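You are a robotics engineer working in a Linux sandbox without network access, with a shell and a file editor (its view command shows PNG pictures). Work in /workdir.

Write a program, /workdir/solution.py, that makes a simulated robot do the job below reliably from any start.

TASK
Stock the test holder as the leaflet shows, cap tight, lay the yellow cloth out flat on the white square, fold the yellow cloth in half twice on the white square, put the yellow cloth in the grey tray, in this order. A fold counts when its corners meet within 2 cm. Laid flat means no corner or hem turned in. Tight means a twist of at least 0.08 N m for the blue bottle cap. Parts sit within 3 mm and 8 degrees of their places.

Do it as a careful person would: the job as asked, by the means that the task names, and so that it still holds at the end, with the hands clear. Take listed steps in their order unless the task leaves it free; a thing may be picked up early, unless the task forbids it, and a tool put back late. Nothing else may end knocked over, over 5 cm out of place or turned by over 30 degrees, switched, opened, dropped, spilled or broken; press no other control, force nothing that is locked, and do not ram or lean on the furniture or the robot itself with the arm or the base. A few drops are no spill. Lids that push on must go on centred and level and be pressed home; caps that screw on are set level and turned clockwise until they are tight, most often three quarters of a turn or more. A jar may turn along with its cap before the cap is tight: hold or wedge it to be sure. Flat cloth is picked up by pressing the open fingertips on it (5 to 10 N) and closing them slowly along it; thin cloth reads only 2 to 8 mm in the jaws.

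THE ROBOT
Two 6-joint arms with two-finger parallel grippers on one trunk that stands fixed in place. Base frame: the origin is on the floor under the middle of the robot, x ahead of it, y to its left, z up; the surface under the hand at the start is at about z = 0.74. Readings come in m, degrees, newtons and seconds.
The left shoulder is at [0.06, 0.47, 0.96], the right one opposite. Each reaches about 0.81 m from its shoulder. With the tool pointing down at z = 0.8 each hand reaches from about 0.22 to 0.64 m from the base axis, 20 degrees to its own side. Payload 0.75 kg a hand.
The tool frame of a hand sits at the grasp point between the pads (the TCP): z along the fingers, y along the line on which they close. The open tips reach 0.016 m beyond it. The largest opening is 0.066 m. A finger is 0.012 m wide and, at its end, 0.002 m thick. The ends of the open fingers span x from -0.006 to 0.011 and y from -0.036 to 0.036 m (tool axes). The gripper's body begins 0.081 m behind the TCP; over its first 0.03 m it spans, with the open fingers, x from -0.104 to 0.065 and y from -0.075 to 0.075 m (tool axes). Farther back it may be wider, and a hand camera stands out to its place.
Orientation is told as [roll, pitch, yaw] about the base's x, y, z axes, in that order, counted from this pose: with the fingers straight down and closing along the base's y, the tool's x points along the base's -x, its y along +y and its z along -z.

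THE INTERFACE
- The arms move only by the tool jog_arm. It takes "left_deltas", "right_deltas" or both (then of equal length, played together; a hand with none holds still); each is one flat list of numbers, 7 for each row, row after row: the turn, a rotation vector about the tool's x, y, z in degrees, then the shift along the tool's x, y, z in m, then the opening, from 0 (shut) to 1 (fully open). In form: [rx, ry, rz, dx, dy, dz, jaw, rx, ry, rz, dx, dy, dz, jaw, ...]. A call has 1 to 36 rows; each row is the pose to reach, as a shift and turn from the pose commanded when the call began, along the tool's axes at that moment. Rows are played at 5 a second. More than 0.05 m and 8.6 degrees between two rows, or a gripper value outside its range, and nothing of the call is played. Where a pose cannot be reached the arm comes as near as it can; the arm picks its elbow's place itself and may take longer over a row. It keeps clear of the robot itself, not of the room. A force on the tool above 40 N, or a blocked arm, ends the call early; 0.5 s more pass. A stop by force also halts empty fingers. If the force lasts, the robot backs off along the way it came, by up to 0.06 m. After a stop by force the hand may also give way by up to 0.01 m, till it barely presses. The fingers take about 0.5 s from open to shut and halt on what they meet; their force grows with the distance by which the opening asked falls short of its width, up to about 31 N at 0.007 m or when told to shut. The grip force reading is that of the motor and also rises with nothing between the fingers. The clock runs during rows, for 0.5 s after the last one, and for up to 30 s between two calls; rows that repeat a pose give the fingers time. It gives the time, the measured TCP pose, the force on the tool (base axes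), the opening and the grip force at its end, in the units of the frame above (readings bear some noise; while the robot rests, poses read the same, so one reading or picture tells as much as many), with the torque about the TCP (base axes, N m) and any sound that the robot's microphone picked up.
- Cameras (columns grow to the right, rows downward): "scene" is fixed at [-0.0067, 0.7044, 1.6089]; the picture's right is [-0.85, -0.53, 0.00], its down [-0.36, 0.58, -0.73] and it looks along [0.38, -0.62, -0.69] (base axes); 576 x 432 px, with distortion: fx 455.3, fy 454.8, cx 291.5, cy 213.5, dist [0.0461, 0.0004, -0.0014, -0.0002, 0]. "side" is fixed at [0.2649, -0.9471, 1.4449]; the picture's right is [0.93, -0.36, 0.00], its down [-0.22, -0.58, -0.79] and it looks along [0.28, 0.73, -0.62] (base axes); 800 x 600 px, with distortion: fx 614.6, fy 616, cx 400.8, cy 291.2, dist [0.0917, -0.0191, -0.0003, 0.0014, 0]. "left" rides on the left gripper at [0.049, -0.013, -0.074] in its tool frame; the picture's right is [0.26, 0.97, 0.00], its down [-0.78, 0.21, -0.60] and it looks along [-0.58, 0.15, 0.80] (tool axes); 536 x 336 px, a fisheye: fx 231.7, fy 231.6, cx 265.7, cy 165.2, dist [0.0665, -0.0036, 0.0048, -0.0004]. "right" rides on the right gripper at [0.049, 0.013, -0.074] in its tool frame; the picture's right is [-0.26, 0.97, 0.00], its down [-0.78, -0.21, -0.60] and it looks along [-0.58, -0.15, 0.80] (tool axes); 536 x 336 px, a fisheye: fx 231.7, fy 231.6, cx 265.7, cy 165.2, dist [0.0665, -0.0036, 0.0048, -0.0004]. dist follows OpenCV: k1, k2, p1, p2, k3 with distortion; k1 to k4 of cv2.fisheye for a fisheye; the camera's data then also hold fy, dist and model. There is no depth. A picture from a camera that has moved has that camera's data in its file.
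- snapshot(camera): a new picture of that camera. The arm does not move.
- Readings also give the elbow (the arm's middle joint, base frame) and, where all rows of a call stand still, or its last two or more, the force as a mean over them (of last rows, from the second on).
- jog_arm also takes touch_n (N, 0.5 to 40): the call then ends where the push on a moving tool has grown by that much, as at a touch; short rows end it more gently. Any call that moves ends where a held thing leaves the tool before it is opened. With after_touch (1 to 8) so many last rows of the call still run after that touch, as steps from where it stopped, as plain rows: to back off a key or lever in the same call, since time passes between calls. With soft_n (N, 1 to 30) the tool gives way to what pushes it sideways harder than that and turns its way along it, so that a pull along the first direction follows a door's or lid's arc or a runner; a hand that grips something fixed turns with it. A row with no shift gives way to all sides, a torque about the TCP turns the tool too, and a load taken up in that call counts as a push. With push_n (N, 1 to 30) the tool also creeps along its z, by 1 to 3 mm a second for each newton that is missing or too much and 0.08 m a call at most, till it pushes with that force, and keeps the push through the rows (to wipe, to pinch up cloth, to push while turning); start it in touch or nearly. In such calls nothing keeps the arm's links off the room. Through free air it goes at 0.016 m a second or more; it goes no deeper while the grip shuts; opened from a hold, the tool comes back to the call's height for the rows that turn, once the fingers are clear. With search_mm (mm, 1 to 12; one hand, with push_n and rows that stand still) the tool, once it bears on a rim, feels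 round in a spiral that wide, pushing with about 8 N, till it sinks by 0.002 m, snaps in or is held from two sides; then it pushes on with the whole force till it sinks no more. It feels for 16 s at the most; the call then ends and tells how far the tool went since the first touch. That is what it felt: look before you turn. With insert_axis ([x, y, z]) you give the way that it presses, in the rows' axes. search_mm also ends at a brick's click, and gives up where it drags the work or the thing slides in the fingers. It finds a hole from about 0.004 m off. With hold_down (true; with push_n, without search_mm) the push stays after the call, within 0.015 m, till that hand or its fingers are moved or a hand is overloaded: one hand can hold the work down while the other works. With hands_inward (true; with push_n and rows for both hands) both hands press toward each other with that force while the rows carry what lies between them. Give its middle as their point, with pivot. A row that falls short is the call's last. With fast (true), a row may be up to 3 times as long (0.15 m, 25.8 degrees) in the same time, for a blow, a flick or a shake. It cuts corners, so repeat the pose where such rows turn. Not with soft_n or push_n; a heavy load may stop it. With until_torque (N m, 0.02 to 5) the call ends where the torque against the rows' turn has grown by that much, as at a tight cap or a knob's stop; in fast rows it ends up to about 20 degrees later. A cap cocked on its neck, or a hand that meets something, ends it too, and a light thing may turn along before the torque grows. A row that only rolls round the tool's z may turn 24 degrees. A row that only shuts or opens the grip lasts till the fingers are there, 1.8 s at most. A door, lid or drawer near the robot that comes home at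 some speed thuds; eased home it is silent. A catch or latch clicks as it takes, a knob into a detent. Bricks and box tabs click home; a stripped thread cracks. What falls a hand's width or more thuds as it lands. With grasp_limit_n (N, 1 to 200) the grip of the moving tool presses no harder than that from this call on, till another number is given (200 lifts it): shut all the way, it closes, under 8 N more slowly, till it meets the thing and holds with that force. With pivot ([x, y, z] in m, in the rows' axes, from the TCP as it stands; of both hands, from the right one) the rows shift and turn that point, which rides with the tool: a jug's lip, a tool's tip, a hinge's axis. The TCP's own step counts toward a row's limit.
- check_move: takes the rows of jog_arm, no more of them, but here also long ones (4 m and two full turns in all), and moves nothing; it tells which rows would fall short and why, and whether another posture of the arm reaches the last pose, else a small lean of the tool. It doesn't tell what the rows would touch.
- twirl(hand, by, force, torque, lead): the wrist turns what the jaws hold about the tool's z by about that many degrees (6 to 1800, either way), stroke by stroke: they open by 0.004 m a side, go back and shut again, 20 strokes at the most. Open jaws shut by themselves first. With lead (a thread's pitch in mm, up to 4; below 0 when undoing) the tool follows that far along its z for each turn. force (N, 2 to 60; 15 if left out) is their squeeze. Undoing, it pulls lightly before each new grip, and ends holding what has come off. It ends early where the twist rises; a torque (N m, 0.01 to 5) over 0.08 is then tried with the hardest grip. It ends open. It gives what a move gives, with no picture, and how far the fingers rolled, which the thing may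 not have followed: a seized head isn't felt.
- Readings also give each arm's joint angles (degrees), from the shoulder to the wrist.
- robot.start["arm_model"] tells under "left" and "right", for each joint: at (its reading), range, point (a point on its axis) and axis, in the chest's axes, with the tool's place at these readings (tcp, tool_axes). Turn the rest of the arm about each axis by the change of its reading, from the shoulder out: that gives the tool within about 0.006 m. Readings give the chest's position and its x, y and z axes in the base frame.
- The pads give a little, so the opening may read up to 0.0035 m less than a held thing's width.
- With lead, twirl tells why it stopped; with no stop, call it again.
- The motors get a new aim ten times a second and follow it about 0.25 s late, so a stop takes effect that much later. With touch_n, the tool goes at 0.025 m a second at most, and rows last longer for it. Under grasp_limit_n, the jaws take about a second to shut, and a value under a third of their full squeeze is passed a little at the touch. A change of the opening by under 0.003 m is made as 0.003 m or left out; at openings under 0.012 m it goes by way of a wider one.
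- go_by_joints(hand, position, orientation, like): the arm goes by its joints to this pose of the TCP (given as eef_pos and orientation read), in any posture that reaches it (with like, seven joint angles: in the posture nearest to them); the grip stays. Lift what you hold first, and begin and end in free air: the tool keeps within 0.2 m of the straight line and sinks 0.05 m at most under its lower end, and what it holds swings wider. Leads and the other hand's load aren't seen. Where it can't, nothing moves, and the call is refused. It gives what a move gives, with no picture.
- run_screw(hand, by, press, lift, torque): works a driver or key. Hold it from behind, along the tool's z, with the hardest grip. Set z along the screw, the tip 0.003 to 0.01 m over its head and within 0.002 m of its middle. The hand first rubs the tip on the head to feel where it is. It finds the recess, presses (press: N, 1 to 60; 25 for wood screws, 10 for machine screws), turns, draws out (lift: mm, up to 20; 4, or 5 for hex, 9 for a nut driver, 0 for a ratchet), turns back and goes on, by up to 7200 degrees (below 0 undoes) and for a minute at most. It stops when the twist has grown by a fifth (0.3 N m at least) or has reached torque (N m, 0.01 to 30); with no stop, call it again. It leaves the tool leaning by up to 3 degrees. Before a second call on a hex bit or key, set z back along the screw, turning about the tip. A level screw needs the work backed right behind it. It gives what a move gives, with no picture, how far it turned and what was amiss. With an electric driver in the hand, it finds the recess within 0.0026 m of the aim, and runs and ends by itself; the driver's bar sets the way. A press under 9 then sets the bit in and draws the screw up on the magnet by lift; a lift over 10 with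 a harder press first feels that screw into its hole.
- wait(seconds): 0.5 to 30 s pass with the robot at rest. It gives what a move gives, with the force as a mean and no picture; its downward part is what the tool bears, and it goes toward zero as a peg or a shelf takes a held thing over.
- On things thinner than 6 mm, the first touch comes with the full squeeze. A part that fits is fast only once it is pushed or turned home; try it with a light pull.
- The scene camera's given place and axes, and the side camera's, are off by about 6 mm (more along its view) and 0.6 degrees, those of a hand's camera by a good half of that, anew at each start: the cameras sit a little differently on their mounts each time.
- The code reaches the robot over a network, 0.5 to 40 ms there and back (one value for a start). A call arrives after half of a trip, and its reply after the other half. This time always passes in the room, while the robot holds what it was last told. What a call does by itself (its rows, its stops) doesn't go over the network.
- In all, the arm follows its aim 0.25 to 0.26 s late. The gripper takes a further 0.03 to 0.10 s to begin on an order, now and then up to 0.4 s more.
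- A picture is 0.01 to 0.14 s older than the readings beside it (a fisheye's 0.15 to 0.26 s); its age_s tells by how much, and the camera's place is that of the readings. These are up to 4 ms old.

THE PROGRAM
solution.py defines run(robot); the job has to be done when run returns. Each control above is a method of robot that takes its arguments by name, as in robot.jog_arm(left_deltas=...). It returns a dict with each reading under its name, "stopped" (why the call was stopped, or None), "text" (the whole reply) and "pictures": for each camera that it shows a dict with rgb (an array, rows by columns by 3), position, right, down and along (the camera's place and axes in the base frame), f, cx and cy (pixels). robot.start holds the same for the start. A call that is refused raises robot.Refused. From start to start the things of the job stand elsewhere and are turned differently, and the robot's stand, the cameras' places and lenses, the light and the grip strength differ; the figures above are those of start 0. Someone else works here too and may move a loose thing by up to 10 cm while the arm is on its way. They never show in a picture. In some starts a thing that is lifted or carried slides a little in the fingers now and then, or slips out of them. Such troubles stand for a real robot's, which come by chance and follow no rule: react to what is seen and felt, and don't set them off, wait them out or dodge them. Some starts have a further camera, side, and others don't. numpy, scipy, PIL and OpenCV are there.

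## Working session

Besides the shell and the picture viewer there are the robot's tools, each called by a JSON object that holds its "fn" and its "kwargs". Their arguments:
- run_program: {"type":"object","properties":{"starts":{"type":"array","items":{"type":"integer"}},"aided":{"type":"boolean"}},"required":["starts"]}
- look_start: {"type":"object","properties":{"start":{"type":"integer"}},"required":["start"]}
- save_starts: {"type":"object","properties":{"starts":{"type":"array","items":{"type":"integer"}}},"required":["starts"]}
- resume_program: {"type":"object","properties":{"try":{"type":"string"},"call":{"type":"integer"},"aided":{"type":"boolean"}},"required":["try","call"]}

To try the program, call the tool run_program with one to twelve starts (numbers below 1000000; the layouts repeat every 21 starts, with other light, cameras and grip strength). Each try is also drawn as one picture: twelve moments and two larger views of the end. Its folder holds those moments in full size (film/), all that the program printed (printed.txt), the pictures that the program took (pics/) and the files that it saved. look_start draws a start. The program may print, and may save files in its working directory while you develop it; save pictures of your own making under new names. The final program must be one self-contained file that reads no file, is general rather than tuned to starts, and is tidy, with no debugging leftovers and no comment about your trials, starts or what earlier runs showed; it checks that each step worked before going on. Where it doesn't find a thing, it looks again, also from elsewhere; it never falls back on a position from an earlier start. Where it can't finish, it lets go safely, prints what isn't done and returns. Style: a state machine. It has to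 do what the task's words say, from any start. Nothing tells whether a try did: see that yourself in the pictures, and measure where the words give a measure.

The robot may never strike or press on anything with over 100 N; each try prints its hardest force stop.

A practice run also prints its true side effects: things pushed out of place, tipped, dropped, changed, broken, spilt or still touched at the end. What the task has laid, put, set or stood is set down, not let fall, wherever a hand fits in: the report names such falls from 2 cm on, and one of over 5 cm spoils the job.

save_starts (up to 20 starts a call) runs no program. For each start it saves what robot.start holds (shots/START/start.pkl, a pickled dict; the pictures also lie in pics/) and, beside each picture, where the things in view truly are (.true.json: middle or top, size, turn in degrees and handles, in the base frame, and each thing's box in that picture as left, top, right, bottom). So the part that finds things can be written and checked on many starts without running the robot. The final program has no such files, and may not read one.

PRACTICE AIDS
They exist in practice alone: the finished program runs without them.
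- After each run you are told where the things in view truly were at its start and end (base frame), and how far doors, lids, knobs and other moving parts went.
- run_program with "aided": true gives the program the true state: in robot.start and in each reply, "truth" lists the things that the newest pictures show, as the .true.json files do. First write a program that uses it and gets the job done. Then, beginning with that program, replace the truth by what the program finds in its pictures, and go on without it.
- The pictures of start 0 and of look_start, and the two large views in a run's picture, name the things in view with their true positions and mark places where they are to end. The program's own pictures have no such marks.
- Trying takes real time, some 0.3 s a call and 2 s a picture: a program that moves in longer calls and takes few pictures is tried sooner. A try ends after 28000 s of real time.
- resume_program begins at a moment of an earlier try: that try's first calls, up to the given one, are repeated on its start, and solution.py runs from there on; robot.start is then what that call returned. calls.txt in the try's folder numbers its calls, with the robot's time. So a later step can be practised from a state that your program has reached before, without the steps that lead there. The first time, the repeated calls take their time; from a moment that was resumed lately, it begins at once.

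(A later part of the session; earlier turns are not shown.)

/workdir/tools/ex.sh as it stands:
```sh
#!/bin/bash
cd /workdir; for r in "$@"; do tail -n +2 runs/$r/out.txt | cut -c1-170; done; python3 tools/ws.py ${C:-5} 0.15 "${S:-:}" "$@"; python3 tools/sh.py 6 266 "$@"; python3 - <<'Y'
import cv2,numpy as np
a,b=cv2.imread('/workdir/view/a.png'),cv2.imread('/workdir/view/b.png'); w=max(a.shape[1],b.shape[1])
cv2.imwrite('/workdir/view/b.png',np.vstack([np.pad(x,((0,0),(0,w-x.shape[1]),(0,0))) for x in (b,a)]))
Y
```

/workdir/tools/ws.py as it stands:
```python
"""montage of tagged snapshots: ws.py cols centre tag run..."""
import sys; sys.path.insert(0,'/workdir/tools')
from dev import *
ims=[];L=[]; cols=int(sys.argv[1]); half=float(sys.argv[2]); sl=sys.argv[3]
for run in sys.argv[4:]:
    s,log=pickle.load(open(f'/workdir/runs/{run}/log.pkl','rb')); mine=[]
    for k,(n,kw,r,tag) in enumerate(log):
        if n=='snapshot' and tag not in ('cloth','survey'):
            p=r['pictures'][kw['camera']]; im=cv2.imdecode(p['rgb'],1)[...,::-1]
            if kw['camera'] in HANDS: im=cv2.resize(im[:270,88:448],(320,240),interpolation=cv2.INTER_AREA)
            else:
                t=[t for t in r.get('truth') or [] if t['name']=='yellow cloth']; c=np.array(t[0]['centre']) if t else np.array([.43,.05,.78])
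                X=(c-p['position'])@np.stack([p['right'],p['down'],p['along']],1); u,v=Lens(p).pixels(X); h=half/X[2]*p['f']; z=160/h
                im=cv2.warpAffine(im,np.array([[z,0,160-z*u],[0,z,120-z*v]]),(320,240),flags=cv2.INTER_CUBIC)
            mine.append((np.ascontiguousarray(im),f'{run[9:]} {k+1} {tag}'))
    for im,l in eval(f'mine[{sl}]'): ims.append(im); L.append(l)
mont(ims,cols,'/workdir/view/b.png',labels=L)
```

```bash
cd /workdir; C=6 tools/ex.sh 043_start9 044_start9
```

```text
PAR steps='fps'
0.2227307094630914 left 0.0
     down [-1.292  2.282  2.269]
     shut [-0.713  5.985  2.242] 0.0031 33.2
    180 12 (0.27, 0.771, [[440, 22, 754], [451, -34, 741], [449, -35, 741], [436, 28, 761]])
    open 15 (0.27, 0.762, [[446, -22, 760], [451, -34, 741], [449, -35, 741], [446, -26, 762]])
29 312.6 area 0.28 True [0.39  0.029] 0 [135. 131. 133.] [133. 131. 133.] gaps [4. 6. 4. 6.] 
    true (0.27, 0.757, [[447, -28, 754], [451, -34, 741], [450, -35, 741], [449, -31, 756]])
    press 34 (0.27, 0.753, [[448, -30, 742], [451, -34, 740], [449, -35, 741], [451, -34, 741]])
    pressed 37 (0.27, 0.756, [[448, -28, 751], [451, -34, 741], [449, -35, 741], [450, -33, 753]])
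49 336.9 area 0.28 True [0.39  0.029] 0 [135. 131. 133.] [133. 133. 133.] gaps [3. 6. 4. 6.] 
    true (0.27, 0.756, [[448, -28, 751], [451, -34, 741], [449, -35, 741], [450, -33, 753]])
1.4812682556093217 [0.364 0.029] -90.0 96.6925446091671
     down [-0.743 -2.669  2.567]
     shut [-3.948 -1.365  2.788] 0.0071 20.5
    rise 58 (0.17, 0.827, [[448, -24, 747], [449, -30, 741], [447, -31, 742], [449, -30, 748]])
    hang 60 (0.18, 0.82, [[398, -97, 746], [400, -92, 741], [404, -99, 741], [403, -97, 746]])
    down 62 (0.22, 0.784, [[402, -358, 755], [405, -349, 745], [411, -355, 745], [409, -357, 757]])
70 341.2 area 0.27 True [ 0.359 -0.421] 10 [138. 133. 126.] [130. 127. 129.] gaps [ 7. 15. 12.  1.] 
    true (0.26, 0.761, [[401, -357, 755], [404, -348, 745], [410, -354, 745], [408, -356, 757]])
tray [ 0.36  -0.426  0.738] 6.692544609167103
PAR EdgePinch.SHUT=0.002;Flip.LOW=0.025;Flip.OPENING=0.044;Flip.DRIFT=0.012;Flip.SWEEP_HEIGHT=0.02;Flip.SHORT=0.006;Stow.THICKNESS=0.0012
0.20261442783256053 left 0.0
     down [-1.459  1.846  2.202]
     shut [-0.827  5.414  2.523] 0.0041 11.3
    180 12 (0.27, 0.785, [[435, 28, 767], [451, -34, 741], [450, -34, 742], [431, 33, 778]])
    open 15 (0.27, 0.76, [[448, -27, 757], [451, -34, 741], [450, -34, 742], [448, -32, 760]])
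29 313.0 area 0.28 True [0.391 0.029] 0 [133. 133. 133.] [131. 133. 133.] gaps [4. 4. 3. 8.] 
    true (0.27, 0.76, [[448, -28, 757], [451, -34, 741], [450, -34, 742], [448, -32, 760]])
1.480971338771821 [0.365 0.029] -90.0 96.6925446091671
     down [-0.168 -0.661  3.028]
     shut [-4.416  1.029  2.845] 0.0051 18.1
    rise 38 (0.19, 0.811, [[453, -28, 748], [451, -34, 741], [449, -33, 742], [455, -34, 749]])
    hang 40 (0.19, 0.827, [[412, -107, 748], [414, -100, 741], [418, -110, 741], [418, -105, 749]])
    down 42 (0.22, 0.788, [[416, -363, 758], [419, -353, 745], [426, -362, 746], [422, -361, 761]])
50 318.2 area 0.28 True [ 0.366 -0.42 ] 3 [135. 133. 131.] [135. 129. 132.] gaps [10. 10.  8.  2.] 
    true (0.26, 0.762, [[416, -362, 758], [419, -353, 745], [426, -362, 746], [421, -361, 762]])
tray [ 0.36  -0.426  0.738] 6.692544609167103
```

View /workdir/view/b.png

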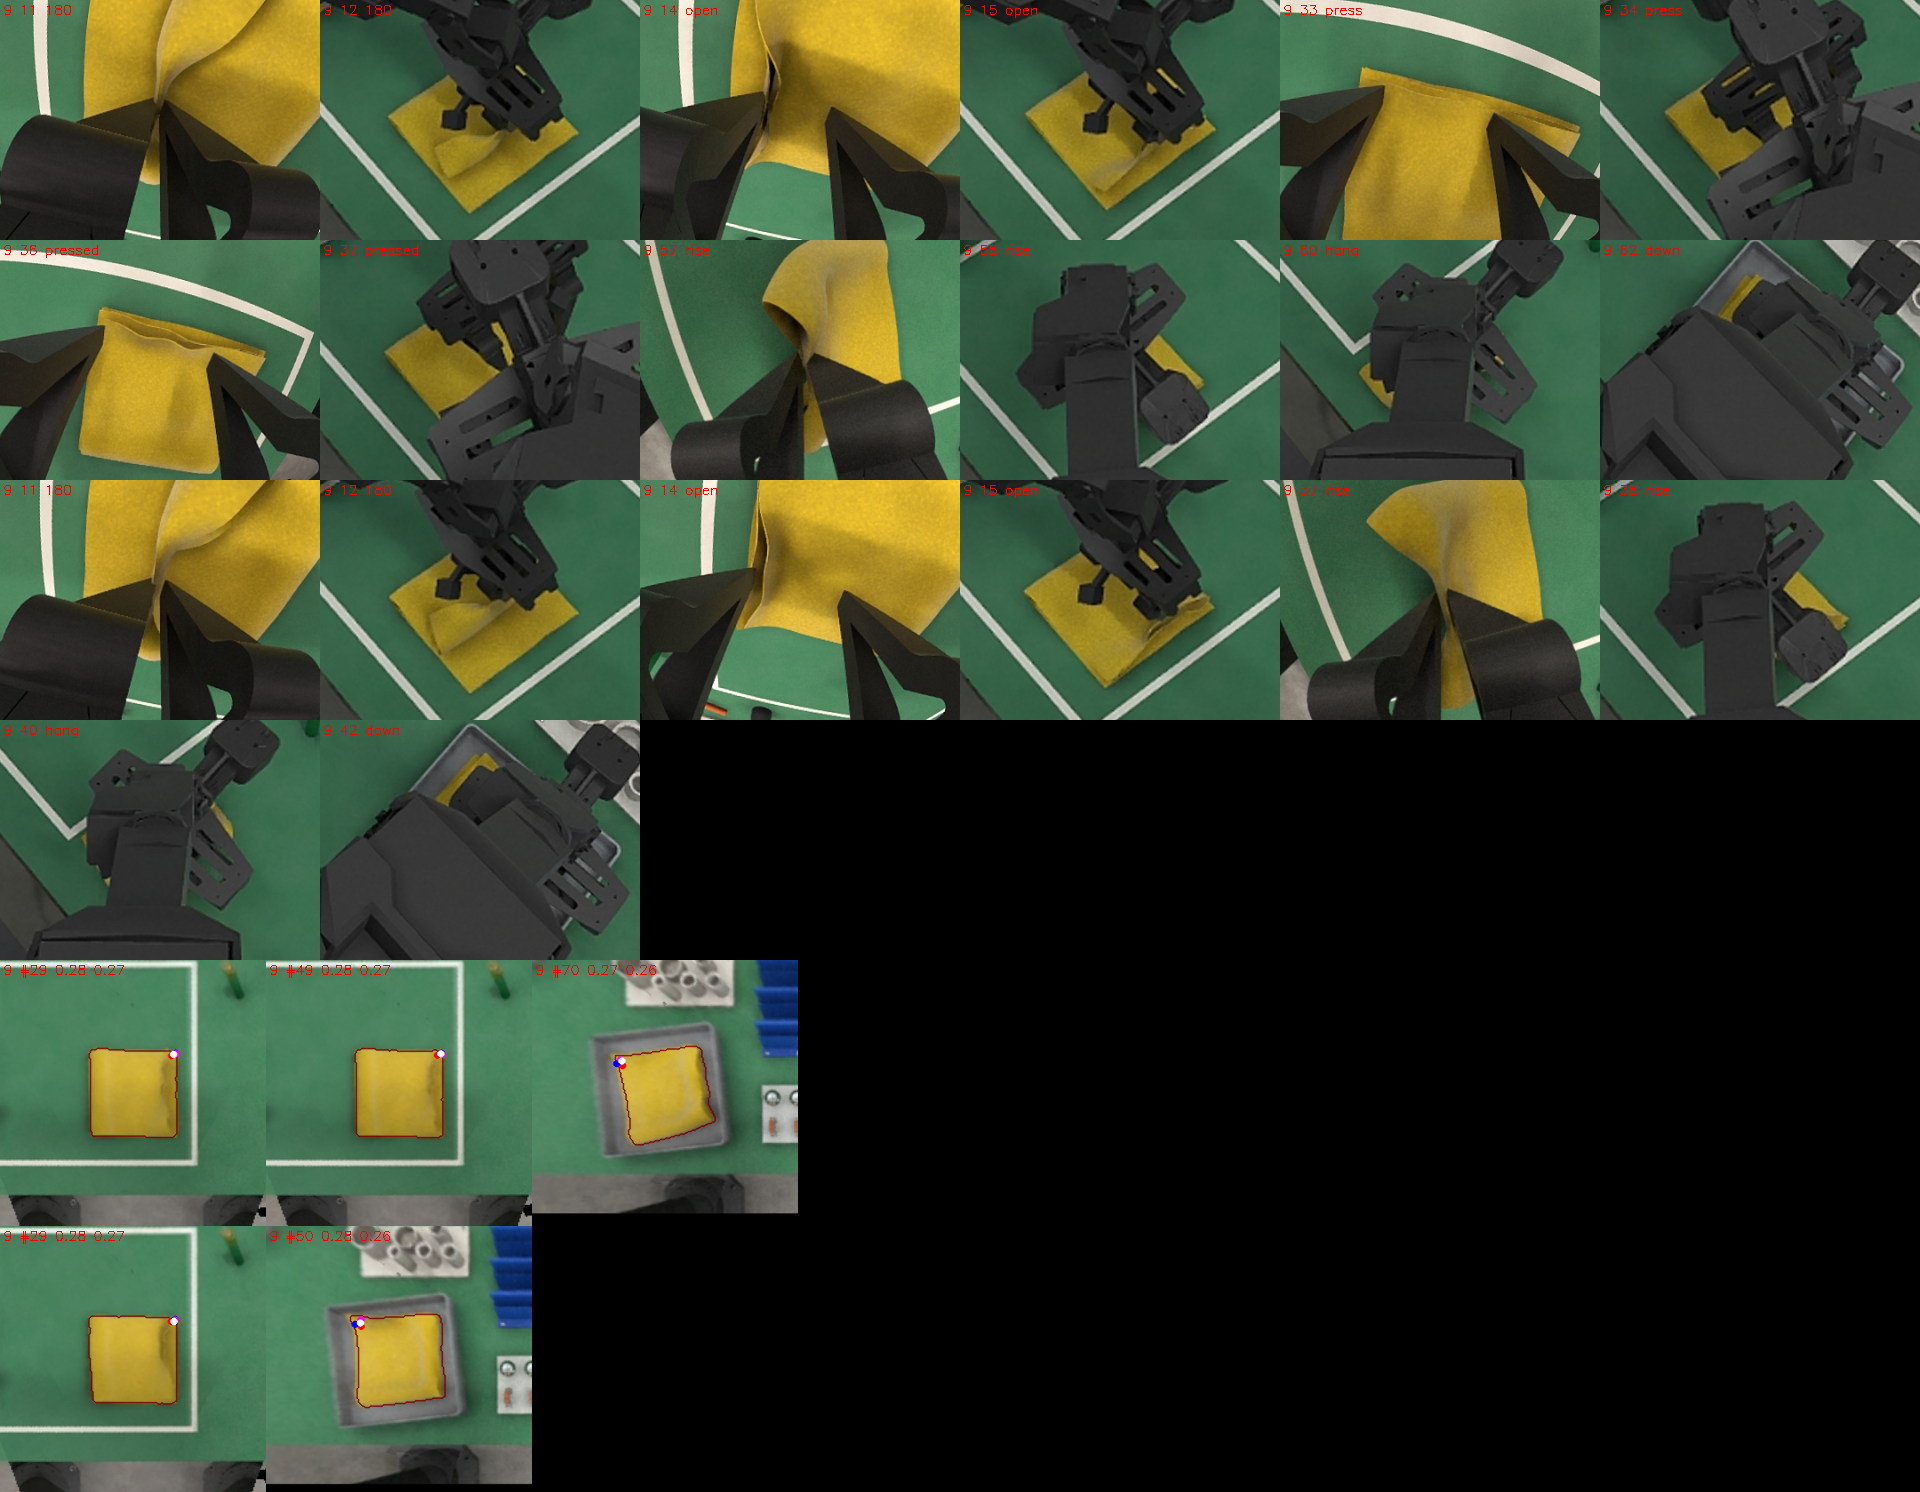

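```bash
cd /workdir
cat src/g_parts.py src/h_stock.py exp/e6.py tools/build.py
```

```text
# ---------------------------------------------------------------- handling the parts

PAD = np.array([0.003, 0.0, 0.011])
GRIP_HEIGHT = {BOTTLE: 0.038, CAP: 0.008, LOUPE: 0.025, BRUSH: 0.056, CELL: 0.036}


def hold(shape, angle):
    """A part between the pads, in tool axes, with its top turned by an angle from the wrist toward the tool's x."""
    axis = about("y", -angle) @ -UP
    pad = PAD * [shape is not CAP, 1, 1]
    return Body(shape, pad - axis * GRIP_HEIGHT[shape], axis)


def pose_holding(held, body, spin):
    """The tool's pose that puts a held part where a body is, spun about the body's axis by so many degrees."""
    R = frame_around(body.axis) @ about("z", spin) @ frame_around(held.axis).T
    return body.foot - R @ held.foot, R


def pose_near(held, body, R):
    """The tool's pose that puts a held part where a body is, with the least turn from given axes."""
    R = rotation(np.cross(R @ held.axis, body.axis)) @ R
    return body.foot - R @ held.foot, R


class Transfer:
    """One carry of a part: the arm, the tool's poses at both ends, and where the part is to go."""

    def __init__(self, arm, part, target, pick, place):
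        self.arm, self.part, self.target, self.pick, self.place = arm, part, target, pick, place


class Planner:
    """Chooses how to take a part and where to put it, by way of the bench where it cannot go straight home."""

    ANGLES = (0, 15, -15, 30, -30, 45, -45, 55, -55, 70, -70, 90, -90, 110, -110, 125, -125, 135, -135, 150, -150)

    def __init__(self, place, part, goal):
        self.place, self.part, self.goal, self.known = place, part, goal, {}

    def best_pose(self, arm, body, angle):
        """The cost and the tool's pose of the best way to have a part there in a certain hold."""
        if (arm, body, angle) not in self.known:
            self.known[arm, body, angle] = self.search(arm, body, angle)
        return self.known[arm, body, angle]

    def search(self, arm, body, angle):
        held, options = hold(body.shape, angle), []
        opening = 2 * body.shape.radius + (0.008 if body is self.goal else 0.012)
        for spin in range(0, 360, 10):
            p, R = pose_holding(held, body, spin)
            if R[2, 2] > -0.55 or abs(R[2, 1]) > 0.2:
                continue
            tips = p[2] + hand_points(opening)[0][:16] @ R[2]
            p = p + UP * max(self.place.bench + 0.001 - tips.min(), 0.0)
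            joints = [arm.joints_for(p + UP * rise, R) for rise in (0.0, 0.05)]
            if all(q is not None for q in joints):
                options.append((max(map(arm.strain, joints)) + 3 * abs(R[2, 1]), (p, R)))
        if not options:
            return np.inf, None
        poses = [(p + UP * rise, R) for _, (p, R) in options for rise in (0.0, 0.015, 0.035)]
        room = self.place.clearance(poses, opening, without=self.part).reshape(-1, 3).min(1)
        costs = np.where(room > 0.0015, [cost for cost, _ in options] + 2 * ramp(room, 0.009, 0.0015), np.inf)
        return costs.min(), options[np.argmin(costs)][1]

    def transfer(self, source, target):
        """The cost and the best way of one carry."""
        best = np.inf, None
        for arm in self.place.arms:
            if max(arm.distance_to(source.middle), arm.distance_to(target.middle)) > 0.76:
                continue
            for angle in self.ANGLES[:1] if target is self.goal and target.shape is CAP else self.ANGLES:
                leans = [abs(abs(angle) - angle_between(body.axis, UP)) for body in (source, target)]
                cost = sum((lean / 45) ** 2 for lean in leans)
                if max(leans) < 56 and cost < best[0]:
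                    ends = []
                    for body in (target, source):
                        more, pose = self.best_pose(arm, body, angle) if cost < best[0] else (np.inf, None)
                        cost, ends = cost + more, [pose] + ends
                    if cost < best[0]:
                        best = cost, Transfer(arm, source, target, *ends)
        return best

    def free_spots(self):
        """Bare places on the bench, those that suit the arm at the holder first."""
        place, grid = self.place, Grid([0.32, -0.5], [0.62, 0.3], 0.03)
        spots = grid.xy.reshape(-1, 2)
        around = np.vstack([circle(12) * radius for radius in (0.0, 0.018, 0.036, 0.05)])
        free = place.room_at(at_height(spots[:, None] + around[:, :2], place.bench + 0.004), self.part).min(1) > 0.004
        free &= np.abs(place.tray.own(at_height(spots, 0.0))[:, :2]).max(1) > Tray.HALF
        main = min(place.arms, key=lambda arm: arm.distance_to(self.goal.foot))
        reached = np.any([(arm.distance_to(spots) < 0.72) & (arm.distance_to(self.part.middle) < 0.76) for arm in place.arms], 0)
        spots = spots[free & reached]
        cost = np.abs(main.distance_to(spots) - 0.48) + 0.15 * norm(spots - self.part.middle[:2])
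        return spots[np.argsort(cost)], main

    def next_transfer(self):
        direct = self.transfer(self.part, self.goal)
        if direct[0] < 4.5:
            return direct[1]
        spots, main = self.free_spots()
        shape, options, tried = self.part.shape, [(direct[0] - 2, direct[1])], []
        for spot in spots:
            if any(norm(spot - other) < 0.04 for other in tried):
                continue
            tried.append(spot)
            lying = [toward(main.heading_to(spot) + turn) for turn in (180, 140, 220, 90, 270)]
            for axes in ([] if shape is BRUSH else [[UP]]) + ([lying] if self.part.axis[2] < 0.5 else []):
                for axis in axes:
                    target = resting(shape, spot, self.place.bench, axis)
                    cost, first = self.transfer(self.part, target)
                    gain = main.distance_to(self.part.middle) - main.distance_to(spot) + 0.3 * (axis[2] - self.part.axis[2])
                    if first:
                        rest = self.transfer(target, self.goal)[0]
                        options.append((0.5 * cost + (rest if rest < np.inf else 10 - gain if gain > 0.03 else np.inf), first))
            if sum(cost < 10 for cost, _ in options) >= 4 or len(tried) > 14:
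                break
        cost, best = min(options, key=lambda option: option[0])
        if cost == np.inf:
            raise Failed(f"no hand can get at the {shape.name}")
        return best


class Carry:
    """Carries out a transfer."""

    def __init__(self, place, transfer):
        self.place, self.transfer, self.arm, self.shape = place, transfer, transfer.arm, transfer.part.shape
        self.held = None

    def pick_up(self):
        """Look at the part from close by and take it."""
        place, arm, part, shape, (p, R) = self.place, self.arm, self.transfer.part, self.shape, self.transfer.pick
        opening = 2 * shape.radius + 0.012
        top = max(part.at(0)[2], part.at(shape.length)[2]) + shape.radius * (abs(part.axis[2]) < 0.5)
        rise = min(max(top + 0.028 - p[2], 0.04), 0.05)
        place.park(place.other(arm))
        place.travel(arm, (p + UP * rise, R), opening=max(opening, 0.04))
        view, others = place.look(arm), place.bodies(without=part)
        seen, met = settle([view], part, others)
        if met * colour_fit([view], [seen], hiders=others)[0] < 0.2:
            raise Moved(f"the {shape.name} is not where it was")
        p, R = pose_near(part.seen_from(p, R), seen, R)
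        arm.move([(p + UP * rise * 0.6, R)], opening=opening)
        if not arm.move([(p, R)], step=0.015, touch_n=18) or arm.pose[0][2] > p[2] + 0.006:
            raise Moved(f"something is in the way of the {shape.name}")
        arm.aim(np.zeros(3), p, within=0.0007)
        arm.grip(0.0, rows=3)
        place.loose.remove(part)
        if not self.grips:
            arm.grip(opening)
            raise Moved(f"the fingers did not find the {shape.name}")
        held = seen.seen_from(*arm.pose)
        self.held = Body(shape, held.foot * [1, 0, 1], held.axis * [1, 0, 1])

    @property
    def grips(self):
        width = 2 * self.shape.radius_at(GRIP_HEIGHT[self.shape] - 0.004)
        return width - 0.007 < self.arm.opening < 2 * self.shape.radius + 0.004

    @property
    def body(self):
        return self.held.moved(*self.arm.pose)

    def check_hold(self):
        """See how the part lies in the hand, where it may have slid. Gives the view."""
        view = self.place.look(self.arm)
        if not self.grips:
            raise Moved(f"the {self.shape.name} has slipped out of the fingers")
        p, R = view.tool
        pad, tries = p + R @ PAD, []
        freedoms = shifts(R[:, 0] * 0.002, R[:, 1] * 0.0005, R[:, 2] * 0.002) + turns(R[:, 1] * 3, R[:, 0] * 1.0)
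        for slide, turn in itertools.product((0.0, 0.005, 0.01, -0.005), (0, 10, -10, 20, -20)):
            swung = rotation(R[:, 1] * np.radians(turn))
            guess = self.held.moved(p, R).moved(pad - swung @ pad - UP * slide, swung)
            seen, met = fit_body([view], guess, pad, freedoms, reaches=(0.004, 0.002, 0.001, 0.0006))
            tries.append((met * colour_fit([view], [seen])[0] * (0.85 if slide or turn else 1.0), seen))
        score, seen = max(tries, key=lambda pair: pair[0])
        note("hold", self.shape.name, round(tries[0][0], 2), round(score, 2), (seen.seen_from(p, R).foot - self.held.foot) * 1e3, angle_between(seen.axis, R @ self.held.axis))
        if score > 0.2:
            self.held = seen.seen_from(p, R)
        return view

    def over(self, point, height):
        return pose_near(self.held, Body(self.shape, point + UP * height, self.transfer.target.axis), self.transfer.place[1])

    def bring_over(self, point):
        try:
            self.place.travel(self.arm, self.over(point, 0.016), held=self.held, least_rise=0.02)
        finally:
            if not self.grips:
                raise Moved(f"the {self.shape.name} has slipped out of the fingers")
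        return self.check_hold()

    def lower_to(self, height, step):
        self.arm.shift(UP * (height - self.body.foot[2]), step=step)

    def enter(self, mouth, depth):
        """Lead the part's foot into a mouth. Tells whether it went in by a depth."""
        arm = self.arm
        arm.move([self.over(mouth, 0.006)], step=0.005)
        arm.aim(self.held.foot, mouth)
        self.lower_to(mouth[2] - depth - 0.003, 0.004)
        note("enter", (self.body.foot - mouth) * 1e3, arm.force)
        if self.body.foot[2] > mouth[2] - depth:
            arm.press(8, search_mm=4, insert_axis=(arm.pose[1].T @ -UP).tolist())
            note("searched", (self.body.foot - mouth) * 1e3, arm.force)
        return self.body.foot[2] < mouth[2] - depth

    def let_go(self):
        arm = self.arm
        arm.bear(arm.q, np.zeros(3))
        arm.grip(2 * self.shape.radius + 0.008, rows=2)
        self.held = None
        arm.shift(UP * 0.05, step=0.02)

    def set_down(self):
        """Put the part on the bench, for another grip."""
        target = self.transfer.target
        self.bring_over(target.foot)
        self.arm.move([self.over(target.foot, 0.006), self.over(target.foot, -0.002)], step=0.005)
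        self.let_go()
        self.place.loose.append(target)

    def seat(self, number):
        """Put the part into its socket."""
        place = self.place
        for _ in range(3):
            tube = place.holder.tubes[number]
            view = self.bring_over(tube.at(tube.shape.length))
            holder, _ = place.holder.fit([view], shifts(*np.diag([0.002, 0.002, 0.0005])) + turns(UP * 0.3),
                                         others=[*place.seated.values(), self.held.moved(*view.tool)], reaches=(0.003, 0.0015, 0.001))
            tube = holder.tubes[number]
            if self.enter(tube.at(tube.shape.length), 0.003):
                self.lower_to(tube.at(Holder.PLATE)[2] - 0.002, 0.008)
                note("home", (self.body.foot - tube.at(Holder.PLATE)) * 1e3, self.arm.force)
                if self.body.foot[2] < tube.at(Holder.PLATE)[2] + 0.008:
                    return self.let_go()
            self.lower_to(tube.at(tube.shape.length)[2] + 0.02, 0.01)
        raise Failed(f"the {self.shape.name} does not go into its socket")

    def set_on_bottle(self):
        """Put the cap on the bottle's neck, and keep hold of it."""
        place = self.place
        for _ in range(3):
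            bottle = place.holder.seat(0)
            view = self.bring_over(bottle.at(BOTTLE.length))
            bottle, _ = fit_body([view], bottle, bottle.at(BOTTLE.length), shifts(*np.diag([0.002, 0.002, 0.0005])),
                                 others=[self.held.moved(*view.tool), place.holder.tubes[0]], reaches=(0.003, 0.0015, 0.001))
            if self.enter(bottle.at(BOTTLE.length), 0.002):
                return
            self.lower_to(bottle.at(BOTTLE.length)[2] + 0.02, 0.01)
        raise Failed("the cap does not go onto the bottle")


class Capping:
    """Screws the cap down. The bottle would spin in its socket, so for the last turn it is tilted until it jams."""

    PITCH, THREAD = 0.003, 530
    ROLL_LIMIT, JAM_TILT = 160, 5.5

    def __init__(self, place, arm):
        self.place, self.arm, self.turned = place, arm, 0.0
        if arm.astray:
            arm.swing(arm.q)
        arm.bear(arm.q, -UP * 3)
        self.start = arm.pose[0]

    def joints(self, tilt=0.0):
        """Motor angles with the fingers on the cap, as far down as it has got, tilted sideways with the bottle."""
        arm, side = self.arm, toward(self.arm.heading_to(self.start) + 90)
        p = self.start - UP * self.PITCH * np.clip(self.turned, 0, self.THREAD) / 360
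        pivot, swung = at_height(p, self.place.bench + 0.017), rotation(np.cross(UP, side) * np.radians(tilt))
        q = arm.joints_for(pivot + swung @ (p - pivot), swung @ tool_axes(arm.heading_to(p)), margin=0.0)
        if q is None:
            raise Failed("the hand cannot stand upright over the bottle")
        return np.r_[q[:5], arm.q[5]], side

    def turn(self, degrees, wedge=0.0):
        """Turn the cap, with new grips as needed and with a sideways force. Gives the twists read on the way."""
        arm, sense, twists = self.arm, np.sign(degrees), []
        while abs(degrees) > 1:
            if self.ROLL_LIMIT - sense * np.degrees(arm.q[5]) < min(abs(degrees), 200 if wedge else 60):
                arm.grip(2 * CAP.radius + 0.01)
                arm.roll(-sense * self.ROLL_LIMIT - np.degrees(arm.q[5]))
                play({arm: arm.commands_for([self.joints()[0]])})
                arm.grip(0.0, rows=2)
            if abs(arm.opening - 2 * CAP.radius) > 0.005:
                raise Moved("the fingers have lost the cap")
            stroke = sense * min(abs(degrees), self.ROLL_LIMIT - sense * np.degrees(arm.q[5]))
            q, side = self.joints(self.JAM_TILT if wedge else 0.0)
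            arm.bear(q, side * wedge - UP * 4 * (sense > 0))
            count = int(np.ceil(abs(stroke) / (25 if wedge else 80)))
            twists += [sense * arm.roll(stroke / count) for _ in range(count)]
            self.turned, degrees = self.turned + stroke, degrees - stroke
            arm.bear(self.joints()[0], np.zeros(3))
        return twists

    def tighten(self):
        """Tells whether the twist rose well beyond that of the running thread."""
        running = np.median(self.turn(400))
        for wedge in (6, 8, 10):
            twists = self.turn(200, wedge)
            note("twist", running, np.round(twists, 2), (self.arm.pose[0] - self.start) * 1e3, self.arm.opening)
            if np.mean(twists[-5:]) - running > 0.12:
                return True
        return False
def note(*a): print('    ',*a)
def main(rb):
    W=session(rb)
    goals=[W.holder.seat(k) for k in range(6)]
    order=[(0,goals[0]),('cap',Body(CAP,goals[0].at(0.066)))]+list(enumerate(goals))[1:]
    fails=0
    for k,goal in order:
        while k not in W.seated and fails<4:
            C=None
            try:
                c=[b for b in W.loose if b.shape is goal.shape]
                if not c: raise Moved('no '+goal.shape.name)
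                part=min(c,key=lambda b:norm(b.middle-goal.foot))
                t0=time.process_time(); T=Planner(W,part,goal).next_transfer(); a=T.arm
                print(a.reply['t'],len(rb.log),goal.shape.name,a.hand,part.middle,part.axis,'direct' if T.target is goal else T.target.middle,'lean',[round(angle_between(x[1][:,2],-UP)) for x in (T.pick,T.place)],'cpu',round(time.process_time()-t0,1))
                C=Carry(W,T); rb.tag='pick'; C.pick_up(); rb.tag='hold'
                if T.target is not goal: C.set_down(); continue
                if k=='cap':
                    C.set_on_bottle(); print('   tight',Capping(W,a).tighten()); C.let_go(); goal=Body(CAP,goals[0].at(0.0615))
                else: C.seat(k)
                rb.tag='check'; view=W.look(a); others=W.bodies(); seen,met=fit_body([view],goal,goal.middle,shifts(*np.diag([.002,.002,.002])),others)
                print('   check',(seen.foot-goal.foot)*1e3,round(met,2),colour_fit([view],[seen],hiders=others).round(2),true_of(rb,goal))
                W.seated[k]=goal
            except Failed as e:
                fails+=1; print('FAILED',repr(e),len(rb.log),[a.reply['stopped'] for a in W.arms])
                if C and C.held and C.grips: return
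                rb.tag='survey'; W.survey(W.look_round()); print([(b.shape.name,b.middle.round(3).tolist(),b.axis[2].round()) for b in W.loose])
    W.park(W.arms[1]); print('DONE',len(W.seated),W.arms[1].reply['t'])
import sys,glob
parts=sorted(glob.glob('/workdir/src/[a-y]_*.py'))
txt=''.join(open(p).read() for p in parts)
open('/workdir/lib.py','w').write(txt)
if len(sys.argv)>1:
    txt+='\n'+''.join(open(a).read() for a in sys.argv[1:])
    compile(txt,'solution.py','exec')
    open('/workdir/solution.py','w').write(txt)
```

```bash
cd /workdir; cat src/d_shapes.py; sed -n 1,135p src/c_views.py
```

```text
# ---------------------------------------------------------------- colours and shapes

def likeness(colour, rgb):
    """How much balanced colours look like a named one, from 0 to 1."""
    red, green, blue = np.moveaxis(np.log(rgb + 8), -1, 0)
    r, b, light = red - green, blue - green, green - np.log(136.0)
    neutral = lambda: ramp(r, -0.42, -0.25) * ramp(r, 0.4, 0.25) * ramp(b, -0.42, -0.28) * ramp(b, 0.35, 0.2)
    return {
        "bench": lambda: ramp(r, -0.22, -0.36) * ramp(b, 0.0, -0.12) * ramp(b, -0.62, -0.48) * ramp(light, -1.2, -0.9),
        "green": lambda: ramp(r, -0.5, -0.75) * ramp(b, -0.2, -0.4),
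        "yellow": lambda: ramp(r, -0.45, -0.25) * ramp(r, 0.5, 0.35) * ramp(b - r, -0.1, -0.3),
        "cloth": lambda: ramp(r, -0.3, -0.1) * ramp(r, 0.65, 0.5) * ramp(b - r, -0.15, -0.35),
        "orange": lambda: ramp(r, 0.2, 0.4),
        "blue": lambda: ramp(b, 0.1, 0.3) * ramp(r, -0.1, -0.3),
        "white": lambda: neutral() * ramp(light, -0.9, -0.5),
        "black": lambda: ramp(r, -0.4, -0.25) * ramp(b, 0.35, 0.2) * ramp(light, -0.6, -0.9),
        "glass": lambda: ramp(b, -0.2, -0.08) * ramp(b, 0.35, 0.2) * ramp(light, -0.7, -0.4),
    }[colour]()


class Shape:
    """A turned shape. Each node of its outline, from the foot's middle round to the top's middle,
    is a height and a radius in mm and the colour from there to the next node."""

    def __init__(self, name, nodes):
        self.name = name
        self.heights, self.radii = 0.001 * np.array([node[:2] for node in nodes], float).T
        self.colours = [node[2] for node in nodes[:-1]]
        self.length, self.radius = self.heights.max(), self.radii.max()
        bends = np.abs(np.diff(np.arctan2(np.diff(self.heights), np.diff(self.radii))))
        self.rings = [k + 1 for k, bend in enumerate(bends) if bend > 0.6 or self.colours[k] != self.colours[k + 1]]

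    def radius_at(self, height):
        return np.interp(height, np.maximum.accumulate(self.heights[1:-1]), self.radii[1:-1])

    def stretches(self):
        nodes = np.stack([self.heights, self.radii], 1)
        return zip(nodes, nodes[1:], self.colours)

    def skin(self):
        """Points on the surface, their normals and their colours."""
        points, normals, colours = [], [], []
        for (h0, r0), (h1, r1), colour in self.stretches():
            span = np.hypot(h1 - h0, r1 - r0)
            count = int(np.ceil(span / 0.012)) if colour and span > 0.004 else 0
            for s in (np.arange(count) + 0.5) / max(count, 1):
                points.append(circle(8) * (r0 + (r1 - r0) * s) + UP * (h0 + (h1 - h0) * s))
                normals.append((circle(8) * (h1 - h0) - UP * (r1 - r0)) / span)
                colours += [colour] * 8
        return np.vstack(points), np.vstack(normals), np.array(colours)


class Body:
    """A turned shape somewhere in the room."""

    def __init__(self, shape, foot, axis=UP):
        self.shape, self.foot, self.axis = shape, np.array(foot, float), unit(axis)

    def at(self, height):
        return self.foot + self.axis * height

    @property
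    def middle(self):
        return self.at(self.shape.length / 2)

    def moved(self, p, R):
        return Body(self.shape, p + R @ self.foot, R @ self.axis)

    def seen_from(self, p, R):
        return self.moved(-R.T @ p, R.T)

    def distance(self, X):
        """Roughly how far points lie outside the body; below 0 inside."""
        height = (X - self.foot) @ self.axis
        out = norm(X - self.foot - height[..., None] * self.axis) - self.shape.radius_at(height)
        beyond = np.maximum(-height, height - self.shape.length)
        return np.minimum(np.maximum(out, beyond), 0) + np.hypot(np.maximum(out, 0), np.maximum(beyond, 0))

    def edges(self, eye):
        """Points on the lines that the body shows from there, and the lines' directions."""
        shape, frame = self.shape, frame_around(self.axis)
        x, y, level = (eye - self.foot) @ frame
        points, tangents = [], []
        for h, r in zip(shape.heights[shape.rings], shape.radii[shape.rings]):
            ring = circle(int(8 + r * 1500))
            points.append(ring * r + UP * h)
            tangents.append(np.cross(UP, ring))
        for (h0, r0), (h1, r1), _ in shape.stretches():
            cosine = (r0 + (r1 - r0) / (h1 - h0) * (level - h0)) / np.hypot(x, y) if h1 - h0 > 0.003 else 1
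            count = int((h1 - h0) / 0.002)
            for angle in np.arccos(cosine) * np.array([-1, 1]) if abs(cosine) < 0.95 else []:
                out = toward(np.degrees(np.arctan2(y, x) + angle))
                line = out * (r1 - r0) + UP * (h1 - h0)
                points.append(out * r0 + UP * h0 + np.outer((np.arange(count) + 0.5) / count, line))
                tangents.append(np.tile(unit(line), (count, 1)))
        return self.foot + np.vstack(points) @ frame.T, np.vstack(tangents) @ frame.T


def in_sight(view, points, bodies):
    """Which points neither a finger nor one of some bodies hides."""
    seen = view.sees(points)
    steps = np.r_[0.001:0.01:0.002, 0.01:0.12:0.004]
    along = points[:, None] + unit(view.t - points)[:, None] * steps[:, None]
    for body in bodies:
        if norm(body.middle - points).min() < 0.15:
            seen &= body.distance(along).min(1) > -0.0003
    return seen


def find_lines(view, points, tangents, reach, width=None):
    """Look across lines of a model for edges in the picture, or for bright stripes of a given width.
    Gives where they were found, the direction across, and how clear each is."""
    uv = view.pixels(points)
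    along = unit(view.pixels(points + 1e-4 * tangents) - uv)
    across = np.stack([-along[:, 1], along[:, 0]], 1)
    offsets = np.linspace(-reach, reach, 2 * int(np.ceil(reach / 0.5)) + 1)
    spots = uv[:, None] + across[:, None] * offsets[:, None]

    def colour(shift):
        return sum(view.colours(spots + (across * np.reshape(shift, (-1, 1)) + along * k)[:, None]) for k in (-1, 0, 1)) / 3

    if width is None:
        half = max(0.9, reach / 5)
        strength = norm(colour(half) - colour(-half))
    else:
        shifted = view.pixels(points + width * np.cross(UP, tangents))
        half = np.maximum(0.8 * np.abs(np.sum((shifted - uv) * across, 1)), 1.3)
        first, second, middle = (colour(k * half)[..., 0] for k in (-1, 1, 0))
        third = (colour(0.3 * half)[..., 0] + colour(-0.3 * half)[..., 0] + middle) / 3
        strength = 2 * np.sqrt(np.maximum(third - first, 0) * np.maximum(third - second, 0))
    peak = (strength[:, 1:-1] >= strength[:, :-2]) & (strength[:, 1:-1] > strength[:, 2:])
    best = 1 + np.argmax(peak * strength[:, 1:-1] * np.exp(-(offsets[1:-1] / reach) ** 2), 1)
    before, top, after = (strength[np.arange(len(uv)), best + k] for k in (-1, 0, 1))
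    offset = offsets[best] + (offsets[1] - offsets[0]) * np.clip((after - before) / (2 * (2 * top - before - after) + 1e-6), -0.5, 0.5)
    return uv + across * offset[:, None], across, peak.any(1) * ramp(top, 5, 30)


def fit_motion(views, lines, centre, freedoms, reaches=(0.006, 0.003, 0.0015, 0.001)):
    """The small motion about a centre that lays a model's lines on those in the pictures.
    `lines(view, p, R)` gives groups of points, tangents and stripe width for the model so moved, and each row
    of `freedoms` is a likely turn and shift. Gives the motion and the share of the lines that were met."""
    freedoms, amounts = np.array(freedoms, float), np.zeros(len(freedoms))
    p, R, met = np.zeros(3), np.eye(3), 0.0
    for reach in reaches:
        rows = [np.zeros((0, len(freedoms) + 3))]
        for view in views:
            scale = view.lens.focal[0] / norm(centre - view.t)
            for points, tangents, width in lines(view, p, R):
                if len(points):
                    found, across, clear = find_lines(view, points, tangents, max(reach * scale, 1.6), width)
                    uv = view.pixels(points)
                    moves = np.cross(freedoms[:, None, :3], points - centre) + freedoms[:, None, 3:]
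                    slopes = np.sum((view.pixels(points + 0.01 * moves) - uv) * across, -1).T / 0.01
                    miss = np.sum((found - uv) * across, 1) + slopes @ amounts
                    rows.append(np.column_stack([slopes, miss, clear, np.full(len(uv), max(reach * scale / 3, 0.6))]))
        rows = np.vstack(rows)
        slopes, (miss, clear, spread) = rows[:, :-3], rows[:, -3:].T
        for _ in range(5):
            weight = clear / (1 + ((miss - slopes @ amounts) / spread) ** 2) / (2 * spread) ** 2
            amounts = np.linalg.solve(slopes.T * weight @ slopes + np.eye(len(freedoms)), slopes.T * weight @ miss)
        R = rotation(amounts @ freedoms[:, :3])
        p = centre + amounts @ freedoms[:, 3:] - R @ centre
        met = np.sum((clear > 0.1) & (np.abs(miss - slopes @ amounts) < 1.0)) / (len(miss) + 10)
    return p, R, met


def shifts(*vectors):
    return [np.r_[0.0, 0.0, 0.0, vector] for vector in vectors]


def turns(*vectors):
    return [np.r_[np.radians(vector), 0.0, 0.0, 0.0] for vector in vectors]


def fit_body(views, body, centre, freedoms, others=(), **options):
    """A body moved to where its edges lie in the pictures, and how well they agree."""
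    def lines(view, p, R):
        moved = body.moved(p, R)
        points, tangents = moved.edges(view.t)
        seen = in_sight(view, points, [moved, *others])
        return [(points[seen], tangents[seen], None)]

    p, R, met = fit_motion(views, lines, centre, freedoms, **options)
    return body.moved(p, R), met


BOTTLE = Shape("bottle", [(0, 0, "white"), (0, 17, "white"), (22.5, 17, "blue"), (44.5, 17, "white"), (50.5, 17, "white"),
                          (59.5, 8.5, "white"), (70, 8.3, "white"), (70, 0)])
CAP = Shape("cap", [(0, 0, None), (0, 9.5, "blue"), (0, 12.4, "blue"), (14.7, 12.4, "blue"), (14.7, 0)])
LOUPE = Shape("loupe", [(0, 0, None), (0, 13.8, "black"), (14, 13.8, "black"), (23, 11, "black"), (29.4, 11.2, None),
                        (29.4, 8.8, "glass"), (29.4, 0)])
BRUSH = Shape("brush", [(0, 0, "orange"), (0, 4.8, "orange"), (70, 4.8, "white"), (82, 4, "black"), (96, 4.8, "black"), (96, 0)])
CELL = Shape("cell", [(0, 0, None), (0, 7, "green"), (35, 7, "yellow"), (49, 7, "yellow"), (49, 0)])

# ---------------------------------------------------------------- cameras and their calibration

def picture_axes(picture):
    return nearest_rotation(np.stack([picture["right"], picture["down"], picture["along"]], 1))


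class Estimate:
    """Named groups of unknowns with one joint covariance."""

    def __init__(self):
        self.x, self.cov, self.slots = np.zeros(0), np.zeros((0, 0)), {}

    def add(self, name, values, sigmas):
        if name not in self.slots:
            self.slots[name] = np.arange(len(values)) + len(self.x)
            self.x, self.cov = np.r_[self.x, values], np.pad(self.cov, (0, len(values)))
        slot = self.slots[name]
        self.x[slot], self.cov[slot], self.cov[:, slot] = values, 0.0, 0.0
        self.cov[slot, slot] = np.square(sigmas)

    def __getitem__(self, name):
        return self.x[self.slots[name]]

    def __contains__(self, name):
        return name in self.slots


class Camera:
    """A hand's camera: its lens, its place on the hand, and what the fingers hide from it."""

    BENCH = np.array([72.0, 128.0, 92.0])

    def __init__(self, arm, picture, estimate):
        self.arm, self.estimate, self.lens = arm, estimate, Lens(picture)
        p, R = arm.pose
        self.told = R.T @ picture_axes(picture), R.T @ (picture["position"] - p)
        self.gains = np.ones(3)
        rows, columns = picture["rgb"].shape[:2]
        self.size = columns, rows
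        estimate.add(arm.hand + " joints", np.zeros(6), np.radians([0.7, 0.7, 0.7, 3.0, 3.0, 3.0]))
        estimate.add(arm.hand + " camera", np.zeros(6), [0.005] * 3 + [0.003] * 3)

    @property
    def mount(self):
        own = self.estimate[self.arm.hand + " camera"]
        return rotation(own[:3]) @ self.told[0], self.told[1] + own[3:]

    def sight_depth(self, opening):
        """For each pixel, how far the camera sees before a finger is in the way."""
        R, t = self.mount
        margin = 0.001 + 1.5 * np.sqrt(np.diag(self.estimate.cov)[self.estimate.slots[self.arm.hand + " camera"][4]])
        u, v = np.meshgrid(np.arange(1, self.size[0], 3), np.arange(1, self.size[1], 3))
        rays = self.lens.directions(np.stack([u, v], -1))
        depth = np.where(rays[..., 2] > 0.42, 9.0, 0.0).astype(np.float32)
        rays = rays @ R.T
        for reach in np.arange(0.125, 0.012, -0.003):
            depth[(finger_distance(t + rays * reach, opening) < margin) & (depth > 0)] = reach
        depth = cv2.resize(depth, None, fx=3, fy=3, interpolation=cv2.INTER_NEAREST)
        depth = cv2.erode(depth, np.ones((3, 3), np.uint8))[:self.size[1], :self.size[0]]
        depth[:2] = depth[-2:] = depth[:, :2] = depth[:, -2:] = 0
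        return depth

    def balance(self, rgb):
        """Colour gains that give the green bench top its usual colour."""
        red, green, blue = np.moveaxis(rgb[::3, ::3].astype(float), -1, 0)
        bench = (green > 1.35 * red) & (green > 1.15 * blue) & (green > 35)
        if bench.sum() > 400:
            self.gains = self.BENCH / np.median(rgb[::3, ::3][bench], axis=0)
        return self.gains.astype(np.float32)


class View:
    """A picture of a hand's camera, and where that camera truly stood according to the estimate."""

    def __init__(self, camera, picture):
        arm = camera.arm
        self.camera, self.lens, self.opening = camera, camera.lens, arm.opening
        self.rgb = np.ascontiguousarray(picture["rgb"])
        self.gains = camera.balance(self.rgb)
        self.slip = np.zeros(6)
        R = picture_axes(picture) @ camera.told[0].T
        q = arm.chain.posture(picture["position"] - R @ camera.told[1], R)
        self.q = (q + arm.q) / 2 if q is not None and np.abs(q - arm.q).max() < 0.006 else arm.q.copy()
        self.locate()

    def locate(self):
        """Work out the camera's pose and how it depends on the estimate (turn first, then shift)."""
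        estimate, arm, mount = self.camera.estimate, self.camera.arm, self.camera.mount
        q = self.q + estimate[arm.hand + " joints"]
        p, axes = arm.chain.pose(q)
        R, t = axes @ mount[0], p + axes @ mount[1]
        J = arm.chain.jacobian(q, t)[[3, 4, 5, 0, 1, 2]]
        self.gain = np.zeros((6, len(estimate.x)))
        self.gain[:, estimate.slots[arm.hand + " joints"]] = J
        self.gain[:, estimate.slots[arm.hand + " camera"]] = np.kron(np.eye(2), axes)
        self.play = np.diag(np.square([2e-4] * 3 + [1e-4] * 3)) + J @ J.T * np.radians(0.04) ** 2
        self.R, self.t = rotation(self.slip[:3]) @ R, t + self.slip[3:]
        axes = self.R @ mount[0].T
        self.tool = self.t - axes @ mount[1], axes

    def depth(self):
        return self.camera.sight_depth(self.opening)

    @property
    def clear(self):
        return self.depth > 1

    def pixels(self, X):
        return self.lens.pixels((np.asarray(X) - self.t) @ self.R)

    def sees(self, X, uv=None):
        return sample(self.depth, self.pixels(X) if uv is None else uv) > norm(X - self.t) - 0.002

    def colours(self, uv):
        return sample(self.rgb, uv).astype(np.float32) * self.gains

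    def rays(self, uv):
        return self.lens.directions(uv) @ self.R.T


def spot_features(view):
    points, descriptors = cv2.SIFT_create(1200, contrastThreshold=0.012).detectAndCompute(
        cv2.cvtColor(view.rgb, cv2.COLOR_RGB2GRAY), view.clear.astype(np.uint8))
    if len(points) < 3:
        return np.tile(UP, (3, 1)), np.zeros((3, 128), np.float32)
    uv = np.array([point.pt for point in points]) - 0.25
    return view.lens.directions(uv), np.sqrt(descriptors / descriptors.sum(1, keepdims=True))


def pair_features(first, second):
    """Mutually nearest descriptors of two pictures, and how clearly each pair stands out."""
    likeness = first[1] @ second[1].T
    rows, best = np.arange(len(likeness)), likeness.argmax(1)
```

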